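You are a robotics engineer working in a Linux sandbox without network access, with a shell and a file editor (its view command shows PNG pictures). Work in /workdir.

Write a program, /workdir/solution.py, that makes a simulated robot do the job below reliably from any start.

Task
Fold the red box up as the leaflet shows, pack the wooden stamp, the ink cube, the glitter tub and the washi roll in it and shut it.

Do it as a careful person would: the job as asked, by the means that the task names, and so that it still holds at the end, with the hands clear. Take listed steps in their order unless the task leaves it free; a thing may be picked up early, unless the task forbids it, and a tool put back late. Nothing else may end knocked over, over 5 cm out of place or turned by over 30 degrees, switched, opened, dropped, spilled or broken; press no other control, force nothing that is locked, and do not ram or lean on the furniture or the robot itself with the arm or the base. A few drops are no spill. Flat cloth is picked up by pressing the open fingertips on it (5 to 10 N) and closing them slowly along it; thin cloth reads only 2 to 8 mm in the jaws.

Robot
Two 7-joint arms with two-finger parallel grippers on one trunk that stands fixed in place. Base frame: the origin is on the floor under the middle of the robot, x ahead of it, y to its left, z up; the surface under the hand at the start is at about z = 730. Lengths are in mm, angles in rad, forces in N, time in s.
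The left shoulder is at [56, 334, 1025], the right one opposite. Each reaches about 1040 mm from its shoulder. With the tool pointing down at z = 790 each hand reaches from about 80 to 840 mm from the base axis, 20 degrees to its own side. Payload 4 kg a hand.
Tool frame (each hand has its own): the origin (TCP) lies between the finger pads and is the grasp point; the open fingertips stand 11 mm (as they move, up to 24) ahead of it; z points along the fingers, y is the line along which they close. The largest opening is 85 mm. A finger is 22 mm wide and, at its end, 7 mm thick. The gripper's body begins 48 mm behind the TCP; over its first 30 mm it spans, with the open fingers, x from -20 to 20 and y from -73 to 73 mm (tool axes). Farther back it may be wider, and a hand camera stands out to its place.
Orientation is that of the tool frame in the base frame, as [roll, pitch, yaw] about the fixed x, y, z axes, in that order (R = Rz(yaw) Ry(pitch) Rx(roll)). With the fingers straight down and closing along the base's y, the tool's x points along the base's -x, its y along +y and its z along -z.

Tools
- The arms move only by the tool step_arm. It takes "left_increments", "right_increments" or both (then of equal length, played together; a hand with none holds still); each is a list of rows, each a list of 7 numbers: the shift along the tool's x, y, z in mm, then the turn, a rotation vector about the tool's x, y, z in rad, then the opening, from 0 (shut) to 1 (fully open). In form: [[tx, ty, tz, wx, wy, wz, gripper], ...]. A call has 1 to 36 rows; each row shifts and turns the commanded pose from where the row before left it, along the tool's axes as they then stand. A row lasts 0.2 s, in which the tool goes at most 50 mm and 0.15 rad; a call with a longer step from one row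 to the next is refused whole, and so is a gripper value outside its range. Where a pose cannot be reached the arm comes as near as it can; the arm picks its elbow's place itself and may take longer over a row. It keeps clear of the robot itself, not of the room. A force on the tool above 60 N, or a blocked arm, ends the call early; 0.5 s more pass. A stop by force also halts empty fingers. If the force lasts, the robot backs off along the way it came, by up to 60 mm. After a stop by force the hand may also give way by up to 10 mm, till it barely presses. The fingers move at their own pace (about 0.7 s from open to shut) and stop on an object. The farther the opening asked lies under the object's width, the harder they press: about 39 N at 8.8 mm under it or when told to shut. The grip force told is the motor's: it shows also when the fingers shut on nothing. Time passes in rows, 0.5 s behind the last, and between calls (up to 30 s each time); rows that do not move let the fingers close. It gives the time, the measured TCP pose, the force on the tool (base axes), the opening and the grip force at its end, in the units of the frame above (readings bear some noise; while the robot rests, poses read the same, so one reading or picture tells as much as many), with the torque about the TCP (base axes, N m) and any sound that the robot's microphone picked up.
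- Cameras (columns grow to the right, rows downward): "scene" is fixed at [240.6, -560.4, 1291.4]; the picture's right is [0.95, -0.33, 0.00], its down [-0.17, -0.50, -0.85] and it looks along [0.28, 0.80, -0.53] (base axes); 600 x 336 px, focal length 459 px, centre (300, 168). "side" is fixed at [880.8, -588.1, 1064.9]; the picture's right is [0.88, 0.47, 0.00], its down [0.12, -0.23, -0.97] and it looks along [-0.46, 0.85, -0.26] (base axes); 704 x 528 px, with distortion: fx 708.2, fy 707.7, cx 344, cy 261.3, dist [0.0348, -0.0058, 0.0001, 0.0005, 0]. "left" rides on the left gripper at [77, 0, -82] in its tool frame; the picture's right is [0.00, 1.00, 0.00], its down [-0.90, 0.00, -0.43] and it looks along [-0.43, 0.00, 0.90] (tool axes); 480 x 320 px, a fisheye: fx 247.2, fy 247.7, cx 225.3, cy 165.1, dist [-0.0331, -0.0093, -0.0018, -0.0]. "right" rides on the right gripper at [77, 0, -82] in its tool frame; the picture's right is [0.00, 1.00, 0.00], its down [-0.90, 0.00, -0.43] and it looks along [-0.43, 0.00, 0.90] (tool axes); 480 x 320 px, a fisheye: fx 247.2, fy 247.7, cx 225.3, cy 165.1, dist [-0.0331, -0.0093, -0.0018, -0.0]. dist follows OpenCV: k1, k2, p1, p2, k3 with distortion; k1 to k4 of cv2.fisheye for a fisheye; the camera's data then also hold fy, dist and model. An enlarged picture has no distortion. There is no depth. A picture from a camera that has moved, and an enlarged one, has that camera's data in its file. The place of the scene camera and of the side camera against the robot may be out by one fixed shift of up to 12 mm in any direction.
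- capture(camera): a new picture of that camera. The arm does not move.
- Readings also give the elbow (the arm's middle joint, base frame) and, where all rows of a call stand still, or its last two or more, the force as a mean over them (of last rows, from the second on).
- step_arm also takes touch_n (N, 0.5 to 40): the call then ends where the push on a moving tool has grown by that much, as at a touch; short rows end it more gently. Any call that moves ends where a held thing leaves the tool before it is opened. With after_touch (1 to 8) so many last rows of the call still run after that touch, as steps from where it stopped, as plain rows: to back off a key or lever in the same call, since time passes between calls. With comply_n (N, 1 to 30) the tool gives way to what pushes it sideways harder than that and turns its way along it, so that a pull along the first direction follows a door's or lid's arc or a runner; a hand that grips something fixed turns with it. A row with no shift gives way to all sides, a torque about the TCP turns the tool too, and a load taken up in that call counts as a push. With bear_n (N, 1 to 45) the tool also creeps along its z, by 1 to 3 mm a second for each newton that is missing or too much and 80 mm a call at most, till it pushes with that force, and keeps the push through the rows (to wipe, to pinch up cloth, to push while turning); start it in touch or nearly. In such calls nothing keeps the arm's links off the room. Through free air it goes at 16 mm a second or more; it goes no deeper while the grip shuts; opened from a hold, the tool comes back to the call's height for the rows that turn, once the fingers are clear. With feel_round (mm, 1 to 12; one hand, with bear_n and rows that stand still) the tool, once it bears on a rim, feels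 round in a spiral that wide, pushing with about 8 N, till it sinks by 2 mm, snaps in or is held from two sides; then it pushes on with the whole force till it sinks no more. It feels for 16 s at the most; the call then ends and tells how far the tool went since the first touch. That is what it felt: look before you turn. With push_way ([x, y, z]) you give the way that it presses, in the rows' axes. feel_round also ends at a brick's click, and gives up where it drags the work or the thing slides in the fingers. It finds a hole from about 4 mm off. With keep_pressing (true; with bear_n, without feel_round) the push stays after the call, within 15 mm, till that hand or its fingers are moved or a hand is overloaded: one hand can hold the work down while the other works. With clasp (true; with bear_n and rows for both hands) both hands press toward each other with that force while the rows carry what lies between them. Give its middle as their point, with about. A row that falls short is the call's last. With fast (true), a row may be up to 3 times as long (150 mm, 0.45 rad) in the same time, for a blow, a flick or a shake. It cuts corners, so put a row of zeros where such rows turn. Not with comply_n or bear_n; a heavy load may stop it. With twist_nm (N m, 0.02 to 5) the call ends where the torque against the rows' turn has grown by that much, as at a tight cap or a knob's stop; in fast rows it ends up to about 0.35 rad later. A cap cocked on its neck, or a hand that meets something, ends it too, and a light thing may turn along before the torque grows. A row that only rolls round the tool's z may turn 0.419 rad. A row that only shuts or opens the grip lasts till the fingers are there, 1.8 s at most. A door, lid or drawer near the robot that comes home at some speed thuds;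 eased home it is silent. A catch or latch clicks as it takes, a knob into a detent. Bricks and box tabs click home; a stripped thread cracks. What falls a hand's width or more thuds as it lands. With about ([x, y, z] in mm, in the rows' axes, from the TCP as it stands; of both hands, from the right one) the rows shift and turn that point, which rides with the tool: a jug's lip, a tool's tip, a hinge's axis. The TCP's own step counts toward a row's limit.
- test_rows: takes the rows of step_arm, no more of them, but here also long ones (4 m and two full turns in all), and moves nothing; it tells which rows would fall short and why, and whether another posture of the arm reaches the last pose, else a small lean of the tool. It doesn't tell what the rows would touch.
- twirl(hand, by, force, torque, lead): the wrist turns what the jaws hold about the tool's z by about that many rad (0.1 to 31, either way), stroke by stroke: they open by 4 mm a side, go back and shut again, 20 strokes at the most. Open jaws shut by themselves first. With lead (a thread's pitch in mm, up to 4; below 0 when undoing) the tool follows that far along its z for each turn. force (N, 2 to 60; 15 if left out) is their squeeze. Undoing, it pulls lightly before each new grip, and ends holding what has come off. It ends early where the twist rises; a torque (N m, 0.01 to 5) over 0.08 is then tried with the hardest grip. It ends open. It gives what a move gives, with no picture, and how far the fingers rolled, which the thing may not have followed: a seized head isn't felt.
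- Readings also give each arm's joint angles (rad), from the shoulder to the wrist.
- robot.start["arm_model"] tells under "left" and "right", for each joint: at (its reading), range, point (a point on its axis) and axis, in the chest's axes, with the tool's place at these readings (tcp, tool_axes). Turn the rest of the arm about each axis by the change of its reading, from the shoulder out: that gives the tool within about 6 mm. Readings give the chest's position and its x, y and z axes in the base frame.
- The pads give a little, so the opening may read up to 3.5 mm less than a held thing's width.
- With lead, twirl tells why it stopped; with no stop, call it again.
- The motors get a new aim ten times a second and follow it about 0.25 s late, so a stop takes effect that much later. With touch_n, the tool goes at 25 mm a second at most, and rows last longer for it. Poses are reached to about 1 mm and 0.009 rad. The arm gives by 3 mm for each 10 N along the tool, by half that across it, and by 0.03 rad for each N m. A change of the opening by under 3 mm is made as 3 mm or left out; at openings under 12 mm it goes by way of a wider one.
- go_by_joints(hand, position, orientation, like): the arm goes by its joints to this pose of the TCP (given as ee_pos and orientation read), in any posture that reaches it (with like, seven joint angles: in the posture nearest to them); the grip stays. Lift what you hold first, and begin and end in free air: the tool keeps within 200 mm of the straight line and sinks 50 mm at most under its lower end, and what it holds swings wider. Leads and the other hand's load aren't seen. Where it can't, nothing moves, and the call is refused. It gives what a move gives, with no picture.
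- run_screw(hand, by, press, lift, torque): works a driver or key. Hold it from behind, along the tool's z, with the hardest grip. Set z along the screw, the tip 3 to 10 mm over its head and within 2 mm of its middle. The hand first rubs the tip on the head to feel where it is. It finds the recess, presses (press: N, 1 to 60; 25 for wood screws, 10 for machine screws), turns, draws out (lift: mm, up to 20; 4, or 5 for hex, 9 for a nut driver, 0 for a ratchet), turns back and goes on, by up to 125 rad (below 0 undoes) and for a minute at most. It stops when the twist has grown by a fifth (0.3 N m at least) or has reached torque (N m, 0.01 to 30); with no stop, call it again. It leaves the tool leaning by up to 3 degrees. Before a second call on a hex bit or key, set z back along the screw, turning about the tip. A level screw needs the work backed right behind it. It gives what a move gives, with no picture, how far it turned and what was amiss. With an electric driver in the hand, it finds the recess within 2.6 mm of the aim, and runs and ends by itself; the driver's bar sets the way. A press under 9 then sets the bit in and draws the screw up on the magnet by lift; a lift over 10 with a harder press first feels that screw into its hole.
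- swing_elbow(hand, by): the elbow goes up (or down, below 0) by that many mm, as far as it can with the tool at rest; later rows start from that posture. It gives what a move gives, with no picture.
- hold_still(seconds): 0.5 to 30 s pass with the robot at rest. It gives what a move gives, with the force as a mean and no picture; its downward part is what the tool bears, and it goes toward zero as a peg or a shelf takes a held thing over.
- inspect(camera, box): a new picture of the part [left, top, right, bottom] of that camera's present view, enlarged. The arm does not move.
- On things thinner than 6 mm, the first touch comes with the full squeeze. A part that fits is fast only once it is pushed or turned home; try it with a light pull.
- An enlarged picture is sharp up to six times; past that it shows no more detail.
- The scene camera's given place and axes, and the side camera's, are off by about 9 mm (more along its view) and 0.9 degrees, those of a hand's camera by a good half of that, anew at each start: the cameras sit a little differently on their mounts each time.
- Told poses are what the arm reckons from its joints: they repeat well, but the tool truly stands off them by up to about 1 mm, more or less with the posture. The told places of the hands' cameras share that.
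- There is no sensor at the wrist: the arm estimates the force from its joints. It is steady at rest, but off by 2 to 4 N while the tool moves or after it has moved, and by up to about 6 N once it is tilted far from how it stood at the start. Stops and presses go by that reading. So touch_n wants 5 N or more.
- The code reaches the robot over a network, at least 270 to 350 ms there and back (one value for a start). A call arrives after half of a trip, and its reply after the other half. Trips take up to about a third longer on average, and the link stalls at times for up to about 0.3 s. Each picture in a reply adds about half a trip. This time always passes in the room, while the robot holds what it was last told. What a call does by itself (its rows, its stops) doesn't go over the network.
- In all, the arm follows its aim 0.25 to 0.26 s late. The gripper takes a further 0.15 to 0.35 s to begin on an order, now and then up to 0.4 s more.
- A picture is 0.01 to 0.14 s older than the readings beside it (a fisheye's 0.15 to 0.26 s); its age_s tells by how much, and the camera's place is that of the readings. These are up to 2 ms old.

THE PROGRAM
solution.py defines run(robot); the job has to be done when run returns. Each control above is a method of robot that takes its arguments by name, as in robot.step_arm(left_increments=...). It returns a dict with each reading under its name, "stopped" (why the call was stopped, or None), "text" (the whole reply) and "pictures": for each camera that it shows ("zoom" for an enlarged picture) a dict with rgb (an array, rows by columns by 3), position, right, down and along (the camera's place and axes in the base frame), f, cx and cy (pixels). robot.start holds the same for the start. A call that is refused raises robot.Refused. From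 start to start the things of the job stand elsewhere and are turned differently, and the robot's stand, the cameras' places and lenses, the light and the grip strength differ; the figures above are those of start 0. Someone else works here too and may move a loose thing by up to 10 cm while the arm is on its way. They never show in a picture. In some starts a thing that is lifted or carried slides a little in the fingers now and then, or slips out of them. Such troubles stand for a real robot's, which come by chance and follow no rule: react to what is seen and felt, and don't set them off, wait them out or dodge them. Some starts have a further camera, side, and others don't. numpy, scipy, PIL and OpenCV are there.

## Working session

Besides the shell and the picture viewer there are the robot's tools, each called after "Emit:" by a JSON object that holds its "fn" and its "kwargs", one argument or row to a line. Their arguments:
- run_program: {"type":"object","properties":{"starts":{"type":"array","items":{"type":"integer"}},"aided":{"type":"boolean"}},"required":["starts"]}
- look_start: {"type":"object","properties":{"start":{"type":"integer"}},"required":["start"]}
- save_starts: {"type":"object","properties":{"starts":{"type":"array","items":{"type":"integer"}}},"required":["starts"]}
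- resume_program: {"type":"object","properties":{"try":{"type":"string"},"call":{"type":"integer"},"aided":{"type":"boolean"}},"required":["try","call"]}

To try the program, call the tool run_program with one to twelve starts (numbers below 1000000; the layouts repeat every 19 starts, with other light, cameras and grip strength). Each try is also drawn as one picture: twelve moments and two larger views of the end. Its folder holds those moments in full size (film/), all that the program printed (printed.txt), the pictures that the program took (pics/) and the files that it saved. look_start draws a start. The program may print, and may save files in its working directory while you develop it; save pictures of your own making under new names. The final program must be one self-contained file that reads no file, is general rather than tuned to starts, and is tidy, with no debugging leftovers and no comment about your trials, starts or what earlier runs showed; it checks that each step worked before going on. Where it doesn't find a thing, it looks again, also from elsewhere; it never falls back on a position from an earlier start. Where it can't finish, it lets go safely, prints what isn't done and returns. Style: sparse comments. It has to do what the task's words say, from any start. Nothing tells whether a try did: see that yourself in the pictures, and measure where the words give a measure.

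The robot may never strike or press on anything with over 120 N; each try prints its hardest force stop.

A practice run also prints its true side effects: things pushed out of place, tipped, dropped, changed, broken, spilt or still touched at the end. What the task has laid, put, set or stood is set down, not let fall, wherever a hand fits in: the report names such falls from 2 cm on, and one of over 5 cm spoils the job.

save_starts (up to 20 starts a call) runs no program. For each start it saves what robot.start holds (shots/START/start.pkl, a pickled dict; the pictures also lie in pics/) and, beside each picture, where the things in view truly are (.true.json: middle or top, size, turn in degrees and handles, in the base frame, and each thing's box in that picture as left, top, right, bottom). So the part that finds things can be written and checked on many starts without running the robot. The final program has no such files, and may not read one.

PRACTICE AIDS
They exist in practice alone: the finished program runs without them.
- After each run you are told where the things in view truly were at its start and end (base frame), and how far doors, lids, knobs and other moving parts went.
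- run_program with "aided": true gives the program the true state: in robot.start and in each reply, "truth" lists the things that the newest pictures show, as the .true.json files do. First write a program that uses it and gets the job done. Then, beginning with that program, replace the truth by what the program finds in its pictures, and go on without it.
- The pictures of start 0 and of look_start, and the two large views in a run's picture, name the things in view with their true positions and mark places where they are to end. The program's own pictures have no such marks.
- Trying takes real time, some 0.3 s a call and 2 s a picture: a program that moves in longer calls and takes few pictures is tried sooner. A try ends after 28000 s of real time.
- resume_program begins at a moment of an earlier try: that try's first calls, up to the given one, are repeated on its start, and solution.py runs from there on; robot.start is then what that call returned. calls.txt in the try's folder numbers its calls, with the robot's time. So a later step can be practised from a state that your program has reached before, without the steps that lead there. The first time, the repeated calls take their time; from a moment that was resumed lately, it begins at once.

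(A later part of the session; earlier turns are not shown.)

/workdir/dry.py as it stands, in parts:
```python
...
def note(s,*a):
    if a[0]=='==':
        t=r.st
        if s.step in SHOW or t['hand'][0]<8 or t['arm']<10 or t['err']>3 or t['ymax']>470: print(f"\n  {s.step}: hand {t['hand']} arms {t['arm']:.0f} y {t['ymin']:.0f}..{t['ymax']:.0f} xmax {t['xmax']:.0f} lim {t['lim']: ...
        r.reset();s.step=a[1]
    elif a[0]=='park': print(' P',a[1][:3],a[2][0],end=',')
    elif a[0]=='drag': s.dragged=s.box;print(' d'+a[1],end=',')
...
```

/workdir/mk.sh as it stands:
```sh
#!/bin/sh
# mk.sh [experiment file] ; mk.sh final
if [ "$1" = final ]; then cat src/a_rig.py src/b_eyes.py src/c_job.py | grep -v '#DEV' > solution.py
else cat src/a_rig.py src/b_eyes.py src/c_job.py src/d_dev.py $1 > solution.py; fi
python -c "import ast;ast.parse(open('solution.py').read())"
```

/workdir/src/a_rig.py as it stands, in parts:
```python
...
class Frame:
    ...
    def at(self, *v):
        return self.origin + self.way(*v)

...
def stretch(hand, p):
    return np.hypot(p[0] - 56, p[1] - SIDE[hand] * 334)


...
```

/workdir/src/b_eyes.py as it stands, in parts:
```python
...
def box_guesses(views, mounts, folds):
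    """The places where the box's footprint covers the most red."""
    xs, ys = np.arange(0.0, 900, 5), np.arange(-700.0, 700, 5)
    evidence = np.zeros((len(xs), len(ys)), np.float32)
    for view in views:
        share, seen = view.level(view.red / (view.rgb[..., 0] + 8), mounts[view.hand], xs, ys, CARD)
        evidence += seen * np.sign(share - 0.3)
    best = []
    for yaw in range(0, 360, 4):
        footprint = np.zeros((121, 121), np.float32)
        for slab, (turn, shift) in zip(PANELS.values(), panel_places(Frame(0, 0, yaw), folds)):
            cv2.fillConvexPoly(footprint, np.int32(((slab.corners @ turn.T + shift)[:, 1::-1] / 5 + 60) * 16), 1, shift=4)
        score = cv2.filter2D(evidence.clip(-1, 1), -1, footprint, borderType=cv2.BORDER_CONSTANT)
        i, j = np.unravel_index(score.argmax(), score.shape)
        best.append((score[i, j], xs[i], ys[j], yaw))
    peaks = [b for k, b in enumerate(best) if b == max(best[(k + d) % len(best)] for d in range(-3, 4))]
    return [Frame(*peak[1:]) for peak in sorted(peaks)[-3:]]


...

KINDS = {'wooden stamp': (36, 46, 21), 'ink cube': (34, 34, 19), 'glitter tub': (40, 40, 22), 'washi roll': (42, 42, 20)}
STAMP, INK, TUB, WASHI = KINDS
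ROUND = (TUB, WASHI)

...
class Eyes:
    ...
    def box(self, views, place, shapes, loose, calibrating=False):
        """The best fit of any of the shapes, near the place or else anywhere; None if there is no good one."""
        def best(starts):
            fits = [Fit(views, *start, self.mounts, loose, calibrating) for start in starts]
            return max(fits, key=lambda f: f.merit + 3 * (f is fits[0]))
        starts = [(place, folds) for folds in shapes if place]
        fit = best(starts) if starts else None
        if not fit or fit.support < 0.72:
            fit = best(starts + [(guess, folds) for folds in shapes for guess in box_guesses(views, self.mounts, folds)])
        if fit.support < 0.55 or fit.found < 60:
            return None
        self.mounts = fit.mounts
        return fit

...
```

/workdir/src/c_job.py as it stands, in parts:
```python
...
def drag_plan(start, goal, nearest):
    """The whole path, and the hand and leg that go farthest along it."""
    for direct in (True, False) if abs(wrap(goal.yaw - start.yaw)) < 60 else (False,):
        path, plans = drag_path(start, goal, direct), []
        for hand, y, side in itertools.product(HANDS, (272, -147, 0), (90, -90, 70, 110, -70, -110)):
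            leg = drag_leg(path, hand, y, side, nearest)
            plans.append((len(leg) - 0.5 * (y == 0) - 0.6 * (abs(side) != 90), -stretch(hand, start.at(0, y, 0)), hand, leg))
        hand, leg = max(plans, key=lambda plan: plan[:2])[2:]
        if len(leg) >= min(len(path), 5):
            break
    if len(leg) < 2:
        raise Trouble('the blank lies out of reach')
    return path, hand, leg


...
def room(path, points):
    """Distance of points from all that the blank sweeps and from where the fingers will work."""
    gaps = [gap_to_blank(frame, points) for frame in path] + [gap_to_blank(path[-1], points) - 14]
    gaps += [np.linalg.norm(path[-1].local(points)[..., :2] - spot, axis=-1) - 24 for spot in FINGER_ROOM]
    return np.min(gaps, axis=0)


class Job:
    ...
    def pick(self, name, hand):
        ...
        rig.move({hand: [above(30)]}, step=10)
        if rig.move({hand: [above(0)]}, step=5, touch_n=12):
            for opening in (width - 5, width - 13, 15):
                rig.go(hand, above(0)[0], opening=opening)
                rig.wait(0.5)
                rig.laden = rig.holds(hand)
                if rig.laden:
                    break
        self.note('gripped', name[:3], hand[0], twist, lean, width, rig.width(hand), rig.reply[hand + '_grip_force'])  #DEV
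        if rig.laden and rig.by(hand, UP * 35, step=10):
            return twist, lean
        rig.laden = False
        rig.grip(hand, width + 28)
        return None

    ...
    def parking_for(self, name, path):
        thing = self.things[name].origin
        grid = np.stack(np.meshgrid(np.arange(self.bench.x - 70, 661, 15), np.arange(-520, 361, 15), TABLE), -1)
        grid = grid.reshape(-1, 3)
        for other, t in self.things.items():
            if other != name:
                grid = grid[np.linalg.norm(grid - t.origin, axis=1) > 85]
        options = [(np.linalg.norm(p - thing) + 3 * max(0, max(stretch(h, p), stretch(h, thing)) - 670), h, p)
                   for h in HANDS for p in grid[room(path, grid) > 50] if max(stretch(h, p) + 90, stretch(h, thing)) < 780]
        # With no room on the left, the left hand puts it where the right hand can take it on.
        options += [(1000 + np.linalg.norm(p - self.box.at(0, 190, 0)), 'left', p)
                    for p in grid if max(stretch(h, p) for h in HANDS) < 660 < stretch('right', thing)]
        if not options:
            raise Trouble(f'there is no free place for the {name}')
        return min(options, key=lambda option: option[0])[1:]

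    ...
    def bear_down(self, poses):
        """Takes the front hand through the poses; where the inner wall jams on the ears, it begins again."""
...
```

```bash
cd /workdir && sed -n 400,750p src/c_job.py; cat src/d_dev.py
```

```text
                tilt = (Rot.from_rotvec(np.cross(way, along) * yaw) * Rot.from_rotvec(np.cross(UP, way) * lean)
                        * Rot.from_rotvec(np.cross(along, UP) * roll))
                return point + tilt.apply(way * half - UP * under), tilt * turn, 0
            start = rim + way * 10
            rig.move({hand: [pose(start + UP * 60), pose(start + UP * 5)]})
            depth = squeeze + 1
            rig.move({hand: [pose(start - UP), pose(rim - UP - way * depth)]}, step=5)
            for _ in range(3):
                missing = squeeze - rig.give(hand) @ way
                if missing < 0.7:
                    break
                depth += max(2, missing * 1.4)
                rig.move({hand: [pose(rim - UP - way * depth)]}, step=4)
            hinge = rim + way * (rig.give(hand) @ way - depth - 1 - length)
            radius = length - squeeze

            def arc(angles):
                rig.move({hand: [pose(hinge + way * radius * cos(a)
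                                      + UP * (radius * sin(a) + np.interp(a, [0, 15, 90], [-1, 1, 2])), a)
                                 for a in angles]})
            arc([2, 4, 6, 8, 10, 11.5, 13, 15, 18, 21, 24])
            self.note('pry', (hinge - rim) @ way + length, rig.give(hand) @ way)  #DEV
            self.peek()  #DEV
            if rig.give(hand) @ way > 2.5:
                arc(np.linspace(30, angle, int(angle / 6) - 4))
                return hinge
            rig.by(hand, way * 20 + UP * 5)
            rig.by(hand, UP * 60)
            self.locate()
        raise Trouble('a panel could not be lifted')

    def crease(self, hand, key, edge, out, turn, length, angle, rests):
        """Folds a panel well past the angle at which it is to rest, since the card springs back."""
        rig = self.rig
        half, wide = (11, 11) if self.edgewise(turn, out) else (7.5, 13)
        scale = length / 48
        for last in (angle, angle + 4, angle + 8):
            way = self.box.way(*out, 0)
            if self.folds[key] < 15:
                centre = self.pry(hand, edge, out, turn, length, 85) + way * half
                path = [scale * r * (way * cos(a) + UP * sin(a)) for a, r in ((70, 42), (55, 43), (40, 46), (30, 58))]
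            else:
                centre = self.box.at(*edge, 0) + way * (half - length)
                path = [way * (length + 14) + UP * 70]

            def pushing(a):
                if a < 90:
                    return way * (wide - half + length * cos(a)) + UP * max(3, length * sin(a) - 10)
                return way * (length - 10) * cos(a) + UP * (1.3 + (length - 10) * sin(a))
            path += [way * (length + 14) + UP * 8 * scale, *map(pushing, np.linspace(25, last, 14))]
            rig.move({hand: [(centre + shift, turn, 0) for shift in path]})
            self.peek()  #DEV
            rig.wait(10)
            path = [*map(pushing, np.linspace(last, 55, 9)), way * 35 + UP * 90]
            rig.move({hand: [(centre + shift, turn, 0) for shift in path]})
            if self.stays(key, rests):
                return
        if self.folds[key] < rests - 25:
            raise Trouble(f'a {key[0]} does not stay up')

    def fold_sides(self):
        rig = self.rig
        for s, (worker, holder) in ((1, (BACK, FRONT)), (-1, (FRONT, BACK))):
            box = self.box
            turn, leaning = box.tool(CAMERA[worker]), box.tool(CAMERA[holder], -s * 14)
            rig.move({worker: [(box.at(s * 148, 0, 90), turn, 0)], holder: [(box.at(-s * 41, 0, 90), leaning, 0)]})
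            self.locate()
            rig.press(holder, self.box.at(-s * 41, 0, 0), leaning, 19)
            self.crease(worker, ('side', s), (s * 129.5, 0), (s, 0), turn, 48, 154, 86)
            rig.ease(holder, 60)

    def fold_ear(self, hand, turn, s, end, angle):
        rig, key = self.rig, ('back ear' if end > 0 else 'front ear', s)

        def pushing(a, z=14):
            gap = 1.3 + 12 * abs(cos(a)) + 12 * abs(sin(a))
            x, y = 86 - 38 * sin(a) + gap * cos(a), 68 + 38 * cos(a) + gap * sin(a)
            return self.box.at(s * x, end * y, z), turn, 0
        for last in (angle, angle + 4, angle + 8):
            rig.move({hand: [pushing(-49, 90)] + [pushing(a) for a in np.r_[-49:70:7, 70:last:7j]]})
            self.peek()  #DEV
            rig.wait(10)
            rig.move({hand: [pushing(a) for a in np.linspace(last, 45, 8)] + [pushing(45, 90)]})
            if self.stays(key, 87):
                return
        if self.folds[key] < 62:
            raise Trouble('an ear does not stay in')

    def fold_ears(self):
        rig = self.rig
        rig.move({FRONT: [(self.box.at(-60, -100, 120), rig.goal[FRONT][1], 0)],
                  BACK: [(self.box.at(100, 110, 120), rig.goal[BACK][1], 0)]})
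        for end, (worker, holder), angle in ((1, (BACK, FRONT), 153), (-1, (FRONT, BACK), 150)):
            self.locate()
            turn, leaning = self.box.tool(CAMERA[worker], 0, end * 8), self.box.tool(CAMERA[holder], 0, -end * 20)
            rig.move({worker: [(self.box.at(100, end * 110, 90), turn, 0)],
                      holder: [(self.box.at(0, -end * 28, 90), leaning, 0)]})
            rig.press(holder, self.box.at(0, -end * 28, 0), leaning, 14)
            self.locate()
            for s in (1, -1):
                self.fold_ear(worker, turn, s, end, angle)
            rig.ease(holder, 60)

    def fold_inner_wall(self):
        """Gives the inner wall a first bend. A push along it makes its own crease yield, not the wall top's."""
        rig, box, turn = self.rig, self.box, self.box.tool(ACROSS)
        hinge = self.pry(FRONT, (0, -172), (0, -1), turn, 49, 135, follow=True)
        rig.wait(1)
        rig.move({FRONT: [(hinge + box.way(0, -11 - r * cos(a), r * sin(a)), turn, 0)
                          for a, r in ((120, 42), (100, 44), (80, 48), (60, 58), (50, 85))]})
        rig.go(FRONT, box.at(-45, -170, 150), box.tool(AWAY), 32)
        self.locate(*({WALL_TOP: 6, INNER_WALL: a} for a in (70, 50, 25, 4)))
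        return self.folds[WALL_TOP] + self.folds[INNER_WALL] > 40

    def bear_down(self, poses):
        """Takes the front hand through the poses; where the inner wall jams on the ears, it begins again."""
        rig, done, jams = self.rig, 1, 0
        while done < len(poses):
            rig.move({FRONT: [poses[done]]}, step=4)
            done += 1
            if rig.reply[FRONT + '_contact_force'][2] > 20: self.note('F', rig.reply[FRONT + '_contact_force'][2])  #DEV
            if rig.reply[FRONT + '_contact_force'][2] > 35:
                rig.move({FRONT: [poses[0]]}, step=8)
                done, jams = 1, jams + 1
            if jams > 5:
                raise Trouble('the inner wall jams on the ears')

    def fold_front(self):
        """Stands the front wall up, rolls the inner wall over the ears and clicks its tabs home."""
        rig, box, x = self.rig, self.box, -45
        turn, leaning = box.tool(AWAY), box.tool(TOWARD, 0, 24)
        rig.move({FRONT: [(box.at(0, -186, 90), turn, 0)], BACK: [(box.at(0, 42, 90), leaning, 0)]})
        self.locate()
        rig.press(BACK, self.box.at(0, 39, 0), leaning, 19)
        if not any(self.fold_inner_wall() for _ in range(3)):
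            raise Trouble('the inner wall does not stay bent')
        box = self.box

        def fork(y, z, lean, opening=32):
            return box.at(x, y + cos(lean) * opening / 2, z + sin(lean) * opening / 2), box.tool(AWAY, 0, -lean), opening

        def arc(a):
            return fork(-71.5 - 44 * cos(a) - 1.3 * sin(a), max(6, 1.3 + 44 * sin(a) - 1.3 * cos(a)),
                        np.interp(a, [0, 50, 90], [45, 40, 15]))
        rig.swing(FRONT, *fork(-175, 130, 45)[:2], POSTURES['fork'])
        rig.move({FRONT: [fork(-178, 50, 45), fork(-178, 7, 45)]})
        rig.move({FRONT: [fork(-125, 6, 45)]}, step=10)
        rig.move({FRONT: [arc(a) for a in np.linspace(5, 90, 12)]}, step=6)
        self.bear_down([arc(90), fork(-72.3, 36, 7), fork(-72.3, 32, 3), fork(-72.3, 28, 0), fork(-72.3, 24, 0, 25),
                        fork(-72.3, 20, 0, 18), (box.at(x, -67, 20), turn, 0)])
        rig.wait(1)
        self.note('pinch', rig.width(FRONT), box.local(rig.tip(FRONT)), rig.clicks)  #DEV
        rig.ease(BACK, 60)
        box = self.box = Frame(*box.at(0, box.local(rig.tip(FRONT))[1] + 68.3, 0)[:2], box.yaw)
        rig.go(BACK, box.at(40, 20, 80))
        for _ in range(3):
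            rig.move({BACK: [(box.at(60, -68, z), leaning, 0) for z in (80, 62)]})
            self.bear_down([(box.at(x, -68, z), turn, opening) for z, opening in ((35, 20), (22, 14), (15, 14), (9, 14))])
            rig.grip(FRONT, 9.5)
            rig.go(BACK, box.at(60, -66, 36), step=4)
            rig.grip(FRONT, 8)
            self.peek()  #DEV
            rig.wait(3)
            self.note('lock', rig.width(FRONT), rig.clicks)  #DEV
            rig.ease(BACK, 30)
            if rig.clicks >= 2:
                break
        rig.by(BACK, box.way(0, 150, 40))
        rig.grip(FRONT, 35)
        rig.by(FRONT, UP * 140)
        rig.grip(FRONT, 0)
        self.locked = {key for key in PANELS if key[0] in TRAY}
        self.folds.update(dict.fromkeys(self.locked, 89.5))
        self.locate(*({FRONT_WALL: a, WALL_TOP: b, INNER_WALL: c}
                      for a, b, c in ((89.5, 89.5, 89.5), (50, 25, 80), (50, 60, 40))))
        if self.folds[FRONT_WALL] < 80:
            raise Trouble('the tabs of the front wall do not hold')
        self.folds.update(dict.fromkeys(self.locked, 89.5))
        rig.go(FRONT, self.box.at(0, -63, 70))
        rig.go(FRONT, self.box.at(0, -63, 35), step=4)
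        rig.wait(4)
        rig.ease(FRONT, 85)

    def rock_tray(self):
        """Pins the back wall to the table and rocks the tray up against it."""
        rig, box = self.rig, self.box
        turn, leaning = box.tool(AWAY, 0, -15), box.tool(AWAY, 0, 40)
        rig.go(BACK, box.at(0, 230, 150))
        rig.swing(BACK, box.at(0, 140, 150), box.tool(AWAY, 0, 20), POSTURES['lid'])
        rig.swing(FRONT, box.at(0, -95, 150), turn, POSTURES['middle'])
        self.locate()
        rig.go(BACK, self.box.at(0, 104, 70), leaning)
        rig.press(BACK, self.box.at(0, 104, 0), leaning, 22)
        self.locate()
        box = self.box

        def pushing(a, squeeze=6, z=12):
            y, u = squeeze - 144.3, z - 1.3
            return box.at(0, 71.5 + y * cos(a) + u * sin(a) - np.interp(a, [60, 90], [7.2, 3]),
                          u * cos(a) - y * sin(a) - 0.6), turn, 0
        rig.move({FRONT: [pushing(0, -12, 70), pushing(0, -12)]})
        rig.move({FRONT: [pushing(0)]}, step=5)
        rig.move({FRONT: [pushing(a) for a in np.r_[2.5:20:2.5, 20:89:17j]]}, step=8)
        self.peek()  #DEV
        rig.wait(2)
        rig.move({FRONT: [pushing(a) for a in np.linspace(89, 42, 10)] + [pushing(42, -8), pushing(42, -30)]}, step=10)
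        rig.go(FRONT, box.at(0, -110, 190))
        rig.ease(BACK)
        rig.move({BACK: [(box.at(0, y, z), box.tool(AWAY, 0, lean), 0)
                         for y, z, lean in ((106, 25, 15), (112, 60, 5), (120, 90, 0))]}, step=12)
        rig.move({BACK: [(box.at(0, y, z), box.tool(AWAY), 0) for y, z in ((120, 200), (300, 200), (330, 130))]})
        rig.go(FRONT, box.at(0, 60, 190))
        self.locate(*({BACK_WALL: a, FLOOR: tipped * a} for a in (39, 20, 0) for tipped in (1, 0)))
        return self.folds[BACK_WALL] > 25

    def fold_back(self):
        if not any(self.rock_tray() for _ in range(2)):
            raise Trouble('the back wall does not stay up')

    def fold_lid(self):
        rig = self.rig
        turn, leaning = self.box.tool(AWAY), self.box.tool(AWAY, 0, -30)
        rig.move({FRONT: [(self.box.at(0, 110, 150), leaning, 0), (self.box.at(0, 150, 80), leaning, 0)]})
        rig.go(FRONT, self.box.at(0, 165, 12), step=12)
        rig.press(FRONT, self.box.at(0, 165, 0), leaning, 22)
        self.folds[FLOOR] = self.folds[BACK_WALL]
        for s in (1, -1):
            across = (self.box.local(rig.tip(BACK))[0], s * 132)
            rig.move({BACK: [(self.box.at(x, 270, 110), turn, 0) for x in across]})
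            self.locate()
            self.crease(BACK, ('wing', s), (s * 114.5, 215), (s, 0), turn, 38, 157, 91)
        rig.go(BACK, self.box.at(-110, 270, 110))
        rig.go(BACK, self.box.at(0, 300, 110), self.box.tool((0, 1)))
        self.locate()
        self.crease(BACK, FLAP, (0, 290), (0, 1), self.box.tool((0, 1)), 37, 127, 71)
        rig.go(BACK, self.box.at(0, 330, 120), turn)
        self.locate()
        box = self.box
        rig.ease(FRONT)
        rig.move({FRONT: [(box.at(0, 66 + 99 * cos(a), 6 + 99 * sin(a)), leaning, 0) for a in np.linspace(10, 85, 10)]
                  + [(box.at(0, y, z), box.tool(AWAY, 0, lean), 0)
                     for y, z, lean in ((10, 90, -10), (0, 60, -5), (0, 6, 0))]}, step=8)
        rig.by(FRONT, UP * 150)
        self.folds[FLOOR] = 0
        self.locate()

    def lid_angle(self):
        self.locate(*({BACK_WALL: a, LID: b, FLAP: c} for a, b, c in
                      ((87, 93, 86), (87, 83, 90), (85, 65, 72), (70, 50, 72), (50, 45, 72), (45, 20, 72))))
        return self.folds[BACK_WALL] + self.folds[LID] - 87

    def tuck_flap(self):
        """One hand braces the tray and tucks the flap in; the other brings the lid over."""
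        rig = self.rig
        self.rest(FRONT)
        self.rest(BACK)
        rig.swing(BACK, self.box.at(0, 330, 220), self.box.tool(AWAY), POSTURES['lid'])
        rig.swing(FRONT, self.box.at(0, -78, 160), self.box.tool(ACROSS, 0, -8), POSTURES['brace'])
        rig.move({FRONT: [(self.box.at(0, -30, 140), self.box.tool(ACROSS, 0, -8), 50)],
                  BACK: [(self.box.at(0, 330, 120), self.box.tool(AWAY), 0)]})
        self.locate()
        box = self.box
        pushing, spanning = box.tool(AWAY, 0, 35), box.tool(AWAY, 0, 30)

        def edge(y, z, lean):
            return box.at(0, y - 11 * cos(lean), z - 11 * sin(lean)), box.tool(ACROSS, 0, -lean), 50

        def on_lid(a, r=72):
            return box.at(0, 71.5 - r * sin(a) + 9 * cos(a), 49.3 + r * cos(a) + 6 * sin(a)), pushing, 0

        def span(a, opening=85):
            y = max(0, 71.5 - 77 * sin(a))
            z = 49.3 + ((71.5 - y) * cos(a) + 1.3) / sin(a)
            return box.at(0, y + opening / 2 * cos(30), z - opening / 2 * sin(30)), spanning, opening
        rig.move({FRONT: [edge(-67, 100, 18), edge(-67, 61, 18)]})
        rig.move({FRONT: [edge(-67, 42, 18)]}, step=5)
        rig.go(BACK, box.at(0, 310, 15), pushing)
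        rig.move({BACK: [(box.at(0, *p), pushing, 0) for p in ((200, 20), (135, 15), (110, 25), (80, 35))]}, step=12)
        self.peek()  #DEV
        rig.move({BACK: [on_lid(10, 30), on_lid(20), on_lid(35), on_lid(48)]}, step=10)
        rig.move({BACK: [span(50, opening) for opening in np.linspace(14, 85, 12)] + [span(a) for a in (54, 58, 61)]})
        self.peek()  #DEV
        rig.move({FRONT: [edge(-67, 56, 18), edge(-85, 64, 14)]}, step=5)
        rig.move({BACK: [span(a) for a in (64, 66, 68)]})
        rig.move({FRONT: [edge(y, z, 12) for y, z in ((-76, 64), (-70, 59.5), (-64, 56.5), (-58, 55))]}, step=3)
        self.peek()  #DEV
        rig.move({BACK: [span(a) for a in (70, 72, 74, 76, 77)]})
        rig.move({FRONT: [edge(-64, 55, 12)], BACK: [span(78), span(81)]}, step=3)
        rig.move({FRONT: [edge(-100, 70, 12)]})
        rig.by(BACK, box.way(0, 12, 5), step=5)
        rig.by(BACK, box.way(0, 10, 60))

    def press_lid(self):
        rig, box = self.rig, self.box
        rig.move({BACK: [(box.at(0, -40, z), box.tool(AWAY, 0, 15), 0) for z in (130, 85)],
                  FRONT: [(box.at(0, -180, 120), box.tool(ACROSS), 50)]})
        rig.go(BACK, box.at(0, -44, 50), step=4)
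        rig.wait(5)
        rig.ease(BACK, 100)
        rig.go(BACK, box.at(-40, 150, 170), box.tool(AWAY))
        rig.wait(10)

    def shut_lid(self):
        for _ in range(3):
            self.tuck_flap()
            for _ in range(3):
                if self.lid_angle() < 72:
                    break
                self.press_lid()
                if self.lid_angle() > 87:
                    return
        raise Trouble('the lid does not stay shut')

    def let_go(self):
        rig = self.rig
        for hand in HANDS:
            if rig.laden and rig.holds(hand):
                rig.go(hand, vec(*rig.tip(hand)[:2], TABLE + 6), step=5, touch_n=9)
        rig.laden = False
        for hand in HANDS:
            rig.grip(hand, min(85, rig.width(hand) + 15))
            rig.rise(hand, 200)


def run(robot):
    job = Job(robot)
    steps = [('finding the box and the things', job.find_all), ('laying the blank flat and straight', job.prepare),
             ('folding the sides', job.fold_sides), ('folding the ears', job.fold_ears),
             ('locking the front wall', job.fold_front), ('folding the back wall', job.fold_back),
             ("folding the lid's wings and flap", job.fold_lid), ('packing the four things', job.pack),
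             ('shutting the lid', job.shut_lid)]
    try:
        while steps:
            job.note('==', steps[0][1].__name__)  #DEV
            steps[0][1]()
            steps.pop(0)
        print('The box is folded, packed and shut.')
    except (Trouble, robot.Refused) as trouble:
        print(f'Stopped: {trouble}. Not done:', '; '.join(name for name, _ in steps))
    try:
        job.let_go()
    except (Trouble, robot.Refused) as trouble:
        print('The hands could not be drawn clear:', trouble)
    job.dump()  #DEV


import pickle,time
np.set_printoptions(precision=1,suppress=True)
LOG=[];JOB=[]
def truebox(T):
    P=[];W=[]
    M={'':(0,0),' lid flap':(0,272.4),' inner wall':(0,-150.2),' lid':(0,186.3),' wall top':(0,-123),' front wall':(0,-95.4),' back wall':(0,95.6)}
    for n,v in M.items():
        t=T.get('red box'+n)
        if t and t['centre'][2]<732.5: P.append(v);W.append(t['centre'][:2])
    if not P: return None
    P=np.array(P)@[1,1j];W=np.array(W)@[1,1j]
    r=np.sum((W-W.mean())*np.conj(P-P.mean())) if np.ptp(P.imag)>170 or 'red box' not in T else np.exp(1j*np.radians(T['red box']['yaw']))
    if not abs(r): return None
    r/=abs(r);o=W.mean()-r*P.mean()
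    return Frame(o.real,o.imag,np.degrees(np.angle(r)))
SHORT={'left front ear':'FE-','right front ear':'FE+','left back ear':'BE-','right back ear':'BE+','front wall':'FW','inner wall':'IW','wall top':'WT','back wall':'BW','left lid wing':'W-','right lid wing':'W+','lid flap':'flap','lid':'L','left side':'S-','right side':'S+'}
AB=lambda k:''.join(w[0] for w in k[0].split()).upper()+{1:'+',-1:'-',0:''}[k[1]] if k[0] not in('flap','floor') else k[0]
_init=Job.__init__
def _i(s,robot):
    JOB[:]=[s];s.step='';s.old={};s.T={};s.oldbox=None;_init(s,robot)
def _note(s,*a):
    if a[0]=='==': s.step=a[1];print('\n==',a[1],'t=%.0f'%s.rig.reply['clock'],end=' ')
    else: print('|',*['%.1f'%v if isinstance(v,float) else str(np.round(v).astype(int).tolist()).replace(' ','') if isinstance(v,np.ndarray) else v for v in a],end=' ')
def _tell(s,T):
    now={SHORT[n[8:]]:round(t['now']) for n,t in T.items() if 'now' in t and n[8:] in SHORT}
    ch={n:v for n,v in now.items() if abs(v-s.old.get(n,0))>2.5};s.old.update(ch)
    if ch: print(*[f'{n}={v}' for n,v in ch.items()],end=' ')
def _peek(s):
    if PEEK and 'truth' in s.rig.robot.start: s.tell({t['name']:t for h in HANDS for t in s.rig.robot.capture(camera=h)['truth']})
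def _dump(s):
    print('\nend t=%.0f'%s.rig.reply['clock']);pickle.dump(LOG,open('log.pkl','wb'))
PEEK=False
Job.__init__=_i;Job.note=_note;Job.tell=_tell;Job.peek=_peek;Job.dump=_dump
def _snap(s,h):
    r=s.rig.robot.capture(camera=h);T={t['name']:t for t in r.get('truth',[])};j=JOB[0];rig=s.rig
    if LOG and LOG[-1]['clock']!=rig.reply['clock']: j.T={}
    j.T.update(T)
    LOG.append(dict(cam=h,pic={k:v for k,v in r['pictures'][h].items() if k!='rgb'},png=cv2.imencode('.png',r['pictures'][h]['rgb'])[1],truth=T,folds=dict(j.folds),box=j.box and (j.box.x,j.box.y,j.box.yaw),mounts=dict(s.mounts),things={n:(t.x,t.y,t.yaw) for n,t in j.things.items()},step=j.step,clock=rig.reply['clock'],poses={k:(rig.reply[k+'_ee_pos'],rig.reply[k+'_orientation'],rig.width(k)) for k in HANDS}))
    j.tell(T);return View(r['pictures'][h],h,rig.reply)
Eyes.snap=_snap
_box=Eyes.box
def _b(s,views,place,shapes,loose,calibrating=False):
    f=_box(s,views,place,shapes,loose,calibrating);j=JOB[0];tb=truebox(j.T)
    if not f: print(f'<{len(LOG)-1} NOFIT>',end=' ');return f
    o=['%s~%.0f'%(AB(k),f.folds[k]) for k,v in loose.items() if v==10];p=vec(f.box.x,f.box.y,f.box.yaw%360)
    if j.oldbox is None or abs(p-j.oldbox).max()>6: j.oldbox=p;o.append('box(%d,%d,%d)'%tuple(p))
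    if f.support<.75 or calibrating: o.append('sup%.2f/%d'%(f.support,f.found))
    if tb and (np.linalg.norm(tb.origin-f.box.origin)>3.5 or abs(wrap(tb.yaw-f.box.yaw))>1.5): o.append('ERR(%.0f,%.0f,%.1f)'%(*(f.box.origin-tb.origin)[:2],wrap(f.box.yaw-tb.yaw)))
    if o: print(f'<{len(LOG)-1}',*o,end='> ')
    return f
Eyes.box=_b
_things=Eyes.things
def _t(s,views,expected,names,doubt,within):
    R=_things(s,views,expected,names,doubt,within);T=JOB[0].T
    o=['%s-ERR%.0f'%(n[:2],d) for n,p in R.items() if n in T for d in [np.hypot(p.x-T[n]['centre'][0],p.y-T[n]['centre'][1])] if d>7]
    o+=['%s-moved%.0f'%(n[:2],d) for n,p in R.items() if n in expected for d in [np.linalg.norm(p.origin-expected[n].origin)] if d>12]
    o+=[n[:2]+'-unseen' for n in names if n not in R and (len(names)<4 or not expected)]
    if o: print(f'<{len(LOG)-1}',*o,end='> ')
    return R
Eyes.things=_t
_call=Rig.call
def _c(s,name,**a):
    why=_call(s,name,**a)
    ex=[l for l in s.reply['text'].split('\n') if l and not l.startswith(('stops so far','clock','left_','right_','chest','left joints','right joints'))]
    if ex and not ('left the tool' in ex[0] and not s.laden): print('!'+' / '.join(ex)[:90],end=' ')
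    return why
Rig.call=_c
```

```bash
cd /workdir && ./mk.sh final && wc -l solution.py && awk 'length>120{print FILENAME": "FNR": "length}' src/a_rig.py src/b_eyes.py src/c_job.py; python -m pyflakes solution.py 2>&1 | head; python -m pycodestyle --max-line-length=125 solution.py 2>&1 | head; grep -n '#' solution.py; grep -n -B3 '^# -----' solution.py | head -40
```

```text
1371 solution.py
src/b_eyes.py: 240: 122
src/b_eyes.py: 250: 121
src/b_eyes.py: 354: 121
src/c_job.py: 62: 125
src/c_job.py: 215: 123
src/c_job.py: 257: 123
src/c_job.py: 539: 121
src/c_job.py: 557: 122
python3.13: No module named pyflakes
python3.13: No module named pycodestyle
68:# ---------------------------------------------------------------- arms
185:                # Letting go of card that was only pressed on is told as a loss, too.
248:# ---------------------------------------------------------------- the box as a model
250:# Parent and corners of each panel in the flat blank, counter-clockwise from its hinge.
331:# ---------------------------------------------------------------- pictures
495:# ---------------------------------------------------------------- the four things
632:                    # Near the robot the table may have ended, and a wooden floor looks like the stamp.
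647:# ---------------------------------------------------------------- the job
664:# Twist of the wrists, shift to the left, height, and the least score at which a thing counts as seen.
690:        # Friction turns the blank only about a point far from the fingers, and they slip as it does.
737:    # ------------------------------------------------------------ looking
803:    # ------------------------------------------------------------ loose things
902:        # With no room on the left, the left hand puts it where the right hand can take it on.
959:    # ------------------------------------------------------------ laying the blank
1019:    # ------------------------------------------------------------ folding
65-        return aim(self.way(-sin(x) / cos(x), -sin(y) / cos(y), -1), self.way(*camera, 0))
66-
67-
68:# ---------------------------------------------------------------- arms
--
245-            self.by(hand, UP * rise)
246-
247-
248:# ---------------------------------------------------------------- the box as a model
--
328-OWNER, RIM, RIM_WAY, CUT = rim_points()
329-
330-
331:# ---------------------------------------------------------------- pictures
--
492-    return [Frame(*peak[1:]) for peak in sorted(peaks)[-3:]]
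493-
494-
495:# ---------------------------------------------------------------- the four things
--
644-        return {name: place for name, (_, place) in rated.items()}
645-
646-
647:# ---------------------------------------------------------------- the job
```

```bash
cd /workdir && python - <<'E'
import re
def sub(f,a,b):
    s=open(f).read(); assert s.count(a)==1,(f,a); open(f,'w').write(s.replace(a,b))
e,j='src/b_eyes.py','src/c_job.py'
sub(e,"""            cv2.fillConvexPoly(footprint, np.int32(((slab.corners @ turn.T + shift)[:, 1::-1] / 5 + 60) * 16), 1, shift=4)
""","""            cells = (slab.corners @ turn.T + shift)[:, 1::-1] / 5 + 60
            cv2.fillConvexPoly(footprint, np.int32(cells * 16), 1, shift=4)
""")
sub(e,"""KINDS = {'wooden stamp': (36, 46, 21), 'ink cube': (34, 34, 19), 'glitter tub': (40, 40, 22), 'washi roll': (42, 42, 20)}
""","""KINDS = {'wooden stamp': (36, 46, 21), 'ink cube': (34, 34, 19),
         'glitter tub': (40, 40, 22), 'washi roll': (42, 42, 20)}
""")
sub(e,"""            fit = best(starts + [(guess, folds) for folds in shapes for guess in box_guesses(views, self.mounts, folds)])
""","""            starts += [(guess, folds) for folds in shapes for guess in box_guesses(views, self.mounts, folds)]
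            fit = best(starts)
""")
sub(j,"""            plans.append((len(leg) - 0.5 * (y == 0) - 0.6 * (abs(side) != 90), -stretch(hand, start.at(0, y, 0)), hand, leg))
""","""            worth = len(leg) - 0.5 * (y == 0) - 0.6 * (abs(side) != 90)
            plans.append((worth, -stretch(hand, start.at(0, y, 0)), hand, leg))
""")
sub(j,"""        self.note('gripped', name[:3]""","""        self.note('gripped', name[:3]""")
sub(j,"""        options = [(np.linalg.norm(p - thing) + 3 * max(0, max(stretch(h, p), stretch(h, thing)) - 670), h, p)
                   for h in HANDS for p in grid[room(path, grid) > 50] if max(stretch(h, p) + 90, stretch(h, thing)) < 780]
""","""        options = [(np.linalg.norm(p - thing) + 3 * max(0, max(stretch(h, p), stretch(h, thing)) - 670), h, p)
                   for h in HANDS for p in grid[room(path, grid) > 50]
                   if stretch(h, p) < 690 and stretch(h, thing) < 780]
""")
sub(j,"""            self.bear_down([(box.at(x, -68, z), turn, opening) for z, opening in ((35, 20), (22, 14), (15, 14), (9, 14))])
""","""            self.bear_down([(box.at(x, -68, z), turn, opening)
                            for z, opening in ((35, 20), (22, 14), (15, 14), (9, 14))])
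""")
E
awk 'length>120 && !/#DEV/{print FILENAME": "FNR": "length": "$0}' src/a_rig.py src/b_eyes.py src/c_job.py; ./mk.sh
```

```text
src/c_job.py: 541: 121:             return box.at(x, y + cos(lean) * opening / 2, z + sin(lean) * opening / 2), box.tool(AWAY, 0, -lean), opening
```

Emit:
{"fn": "run_program", "kwargs": {
  "starts": [38,39,40,42,43,44,45,46,48,50,51,53],
  "aided": true
}}

```text
start 38: the program ran to its end; ended at 980 s after 423 calls; force stops 0; side effects: none; picture: runs/061_start38/film.png
truly, at the start (base frame, mm): red box middle [486.0, 173.0, 731.0], turned 177.0 degrees; wooden stamp middle [658.0, -48.0, 740.0], turned -124.0 degrees; red box inside top [486.0, 171.0, 733.0], turned 177.0 degrees; ink cube middle [593.0, -132.0, 739.0], turned -83.0 degrees; glitter tub middle [643.0, 343.0, 741.0], turned -142.0 degrees; washi roll middle [588.0, 46.0, 743.0], turned -158.0 degrees; red box inner wall middle [493.0, 323.0, 731.0], turned to -0.0 degrees (shut 90.0, open 0.0); red box wall top middle [492.0, 296.0, 731.0], turned to -0.0 degrees (shut 90.0, open 0.0); red box front wall middle [491.0, 269.0, 731.0], turned to -0.0 degrees (shut 90.0, open 0.0); red box left front ear middle [596.0, 265.0, 731.0], turned to -0.0 degrees (shut 90.0, open 0.0); red box right front ear middle [385.0, 275.0, 731.0], turned to -0.0 degrees (shut 90.0, open 0.0); red box left side middle [592.0, 168.0, 731.0], turned to -0.0 degrees (shut 90.0, open 0.0); red box lid flap middle [473.0, -99.0, 731.0], turned to 0.0 degrees (shut 90.0, open 0.0); red box right side middle [381.0, 178.0, 731.0], turned to -0.0 degrees (shut 90.0, open 0.0); red box lid middle [477.0, -13.0, 731.0], turned to 0.0 degrees (shut 90.0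, open 0.0); red box right lid wing middle [382.0, -12.0, 731.0], turned to 0.0 degrees (shut 90.0, open 0.0)
truly, at the end (base frame, mm): red box middle [509.0, -54.0, 731.0], turned -179.0 degrees; wooden stamp middle [543.0, -90.0, 743.0], turned -179.0 degrees; red box inside top [509.0, -56.0, 733.0], turned -179.0 degrees; ink cube middle [477.0, -25.0, 742.0], turned -180.0 degrees; glitter tub middle [541.0, -26.0, 744.0], turned -97.0 degrees; washi roll middle [478.0, -87.0, 743.0], turned 123.0 degrees; red box wall top middle [508.0, 15.0, 780.0], turned to 89.9 degrees (shut 90.0, open 0.0); red box left back ear middle [565.0, -122.0, 756.0], turned to 89.4 degrees (shut 90.0, open 0.0); red box back wall middle [510.0, -126.0, 756.0], turned to 87.6 degrees (shut 90.0, open 0.0); red box front wall middle [508.0, 18.0, 756.0], turned to 89.4 degrees (shut 90.0, open 0.0); red box inner wall middle [508.0, 11.0, 756.0], turned to 89.3 degrees (shut 90.0, open 0.0); red box lid flap middle [508.0, 6.0, 757.0], turned to 86.2 degrees (shut 90.0, open 0.0); red box left front ear middle [561.0, 15.0, 756.0], turned to 89.6 degrees (shut 90.0, open 0.0); red box right front ear middle [456.0, 14.0, 756.0], turned to 89.6 degrees (shut 90.0, open 0.0); red box lid middle [509.0, -61.0, 778.0], turned to 93.5 degrees (shut 90.0, open 0.0); red box right back ear middle [455.0, -123.0, 756.0], turned to 89.4 degrees (shut 90.0, open 0.0)
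truly, parts that move: red box inner wall turns from 90 (shut) to 0 (open) degrees: -0 at the start, -0 to 127.4 on the way, 89.3 at the end; red box wall top turns from 90 (shut) to 0 (open) degrees: -0 at the start, -0.1 to 91.5 on the way, 89.9 at the end; red box front wall turns from 90 (shut) to 0 (open) degrees: -0 at the start, -0 to 90.6 on the way, 89.4 at the end; red box left front ear turns from 90 (shut) to 0 (open) degrees: -0 at the start, -27 to 148.6 on the way, 89.6 at the end; red box right front ear turns from 90 (shut) to 0 (open) degrees: -0 at the start, -28.2 to 150.1 on the way, 89.6 at the end; red box left side turns from 90 (shut) to 0 (open) degrees: -0 at the start, -0 to 145.8 on the way, 89.4 at the end; red box lid flap turns from 90 (shut) to 0 (open) degrees: 0 at the start, 0 to 126 on the way, 86.2 at the end; red box right side turns from 90 (shut) to 0 (open) degrees: -0 at the start, -0 to 146.8 on the way, 89.4 at the end

== find_all t=0 <5 box(485,173,177) sup0.91/1155> 
== prepare t=26 | park ink cube right [592,-131,730] [635,-340,730] | gripped ink r 17.8 0.0 34 34.0 17.0 | down 34.0 [0,0,8] | park wooden stamp right [657,-46,730] [575,-400,730] | gripped woo r 61.8 0.0 36 36.0 17.2 | down 36.0 [0,0,8] | park washi roll right [588,48,730] [410,-415,730] | gripped was r 45 0.0 42 40.8 12.0 | down 40.8 [0,0,7] | drag l -147.0 90.0 [480,-45,180] <18 box(489,-53,180)> <26 sup0.97/1686> 
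== fold_sides t=235 | pry -6.2 7.8 S+=87 FE+=-13 BE+=-13 <32 S+~87 FE+~-12 BE+~-12 box(499,-57,180)> | pry -1.5 9.2 S-=86 BE-=-12 FE-=-12 <36 S-~88 FE-~-10 BE-~-11> 
== fold_ears t=316 S+=83 BE+=90 <42 BE+~90> S-=83 BE-=90 <44 BE-~91> FE+=89 <50 FE+~90> FE-=88 <52 FE-~90> 
== fold_front t=427 | pry -0.2 10.9 IW=69 <56 WT~18 IW~59 sup0.71/116> | pinch 14.4 [-47,-65,25] 0 !heard: click, click / stopped in row 7 (left hand): the held thing left the tool; the comm | lock 9.6 2 WT=88 IW=92 FW=89 S+=89 S-=89 <58 FW~88 WT~90 IW~90> 
== fold_back t=530 IW=89 <64 BW~44 floor~43> 
== fold_lid t=582 BW=41 | pry -0.5 5.8 W+=90 <68 W+~91 box(508,-55,181)> | pry -1.7 7.8 W-=91 <72 W-~91> | pry 1.9 10.2 flap=74 <76 flap~74> <78 sup0.69/128> 
== pack t=713 | gripped was r 45 0.0 42 40.8 12.1 | down 40.8 [1,0,8] | gripped woo r 58.5 0.0 36 36.0 17.6 | down 36.0 [0,0,9] | gripped ink r 29.4 0.0 34 34.0 17.5 | down 34.0 [0,0,8] | gripped gli l 45 0.0 40 39.6 17.6 | down 39.6 [0,0,8] 
== shut_lid t=880 flap=92 L=84 BW=86 <112 BW~86 flap~72 L~84> flap=86 L=94 <114 BW~86 L~93 flap~86> The box is folded, packed and shut.

end t=980

start 39: the program ran to its end; ended at 950 s after 382 calls; force stops 0; side effects: none; picture: runs/061_start39/film.png
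truly, at the start (base frame, mm): red box middle [526.0, 110.0, 731.0], turned 159.0 degrees; wooden stamp middle [758.0, -82.0, 740.0], turned 54.0 degrees; red box inside top [525.0, 108.0, 733.0], turned 159.0 degrees; ink cube middle [700.0, -168.0, 739.0], turned -150.0 degrees; glitter tub middle [647.0, 306.0, 741.0], turned 84.0 degrees; washi roll middle [765.0, 139.0, 740.0], turned -48.0 degrees; red box left lid wing middle [545.0, -101.0, 731.0], turned to 0.0 degrees (shut 90.0, open 0.0); red box lid flap middle [426.0, -144.0, 731.0], turned to 0.0 degrees (shut 90.0, open 0.0); red box inner wall middle [581.0, 249.0, 731.0], turned to 0.0 degrees (shut 90.0, open 0.0); red box wall top middle [571.0, 224.0, 731.0], turned to -0.0 degrees (shut 90.0, open 0.0); red box front wall middle [561.0, 199.0, 731.0], turned to -0.0 degrees (shut 90.0, open 0.0); red box lid middle [458.0, -64.0, 731.0], turned to -0.0 degrees (shut 90.0, open 0.0); red box right front ear middle [463.0, 239.0, 731.0], turned to -0.0 degrees (shut 90.0, open 0.0); red box left back ear middle [589.0, -18.0, 731.0], turned to 0.0 degrees (shut 90.0, open 0.0); red box left front ear middle [660.0, 162.0, 731.0], turned to -0.0 degrees (shut 90.0, open 0.0); red box back wall middle [491.0, 20.0, 731.0], turned to -0.0 degrees (shut 90.0, open 0.0)
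truly, at the end (base frame, mm): red box middle [518.0, -49.0, 731.0], turned 180.0 degrees; wooden stamp middle [551.0, -85.0, 743.0], turned -1.0 degrees; red box inside top [518.0, -51.0, 733.0], turned 180.0 degrees; ink cube middle [486.0, -78.0, 742.0], turned 179.0 degrees; glitter tub middle [552.0, -23.0, 744.0], turned 132.0 degrees; washi roll middle [484.0, -21.0, 743.0], turned 44.0 degrees; red box wall top middle [518.0, 20.0, 780.0], turned to 88.1 degrees (shut 90.0, open 0.0); red box left back ear middle [572.0, -118.0, 756.0], turned to 89.4 degrees (shut 90.0, open 0.0); red box back wall middle [517.0, -122.0, 756.0], turned to 87.4 degrees (shut 90.0, open 0.0); red box front wall middle [518.0, 23.0, 756.0], turned to 89.4 degrees (shut 90.0, open 0.0); red box lid flap middle [518.0, 11.0, 759.0], turned to 86.7 degrees (shut 90.0, open 0.0); red box inner wall middle [518.0, 16.0, 756.0], turned to 91.0 degrees (shut 90.0, open 0.0); red box left front ear middle [571.0, 19.0, 756.0], turned to 89.6 degrees (shut 90.0, open 0.0); red box lid middle [518.0, -56.0, 779.0], turned to 93.0 degrees (shut 90.0, open 0.0); red box right front ear middle [466.0, 20.0, 756.0], turned to 89.6 degrees (shut 90.0, open 0.0); red box right back ear middle [463.0, -117.0, 756.0], turned to 89.4 degrees (shut 90.0, open 0.0)
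truly, parts that move: red box left lid wing turns from 90 (shut) to 0 (open) degrees: 0 at the start, 0 to 154.9 on the way, 92 at the end; red box lid flap turns from 90 (shut) to 0 (open) degrees: 0 at the start, 0 to 126.3 on the way, 86.7 at the end; red box inner wall turns from 90 (shut) to 0 (open) degrees: 0 at the start, 0 to 125.5 on the way, 91 at the end; red box wall top turns from 90 (shut) to 0 (open) degrees: -0 at the start, -0.1 to 89.9 on the way, 88.1 at the end; red box front wall turns from 90 (shut) to 0 (open) degrees: -0 at the start, -0 to 90.7 on the way, 89.4 at the end; red box lid turns from 90 (shut) to 0 (open) degrees: -0 at the start, -0 to 93.1 on the way, 93 at the end; red box right front ear turns from 90 (shut) to 0 (open) degrees: -0 at the start, -24.3 to 148.2 on the way, 89.6 at the end; red box left back ear turns from 90 (shut) to 0 (open) degrees: 0 at the start, -25.3 to 150.5 on the way, 89.4 at the end

== find_all t=0 <5 box(526,109,158) sup0.97/1305> 
== prepare t=26 | drag r 272.0 90.0 [500,-45,180] <9 box(481,-50,183)> | drag l -147.0 90.0 [500,-45,180] <13 box(497,-46,179)> <21 sup0.98/1697> 
== fold_sides t=180 | pry -4.6 8.0 S+=86 FE+=-10 BE+=-10 <27 S+~86 FE+~-9 BE+~-9 box(506,-48,179)> | pry -2.1 9.4 S-=86 BE-=-11 FE-=-11 <31 S-~87 FE-~-9 BE-~-10> 
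== fold_ears t=264 S+=82 BE+=91 <37 BE+~91> S-=82 BE-=90 <39 BE-~91> FE+=88 <45 FE+~88> FE-=88 <47 FE-~89> 
== fold_front t=381 | pry 0.1 10.7 IW=68 <51 WT~22 IW~54> | pinch 9.2 [-47,-68,26] 0 !heard: click, click | lock 9.6 2 WT=87 IW=92 FW=89 S+=89 S-=89 <53 FW~89 WT~90 IW~90> 
== fold_back t=481 <59 BW~44 floor~43> 
== fold_lid t=537 BW=42 | pry -0.8 6.1 W+=91 <63 W+~91 box(515,-49,180)> | pry -1.7 7.7 W-=92 <67 W-~92> | pry 0.8 9.8 flap=75 <71 flap~74> 
== pack t=672 | gripped ink r 74.3 0.0 34 34.0 20.7 | down 34.0 [0,0,8] | gripped woo r 55.9 16.0 36 35.9 21.2 !stopped in row 13 (right hand): the force on the tool changed by as much as was asked; the | down 35.9 [0,-1,10] | gripped was l 15 7.5 42 39.6 11.8 | down 39.6 [0,0,8] | gripped gli l 45 0.0 40 39.6 16.1 | down 39.6 [1,0,8] 
== shut_lid t=845 flap=92 L=83 BW=86 <107 BW~85 flap~90 L~84> flap=87 L=93 <109 BW~86 L~93 flap~86> The box is folded, packed and shut.

end t=950

start 40: the program ran to its end; ended at 901 s after 369 calls; force stops 0; side effects: none; picture: runs/061_start40/film.png
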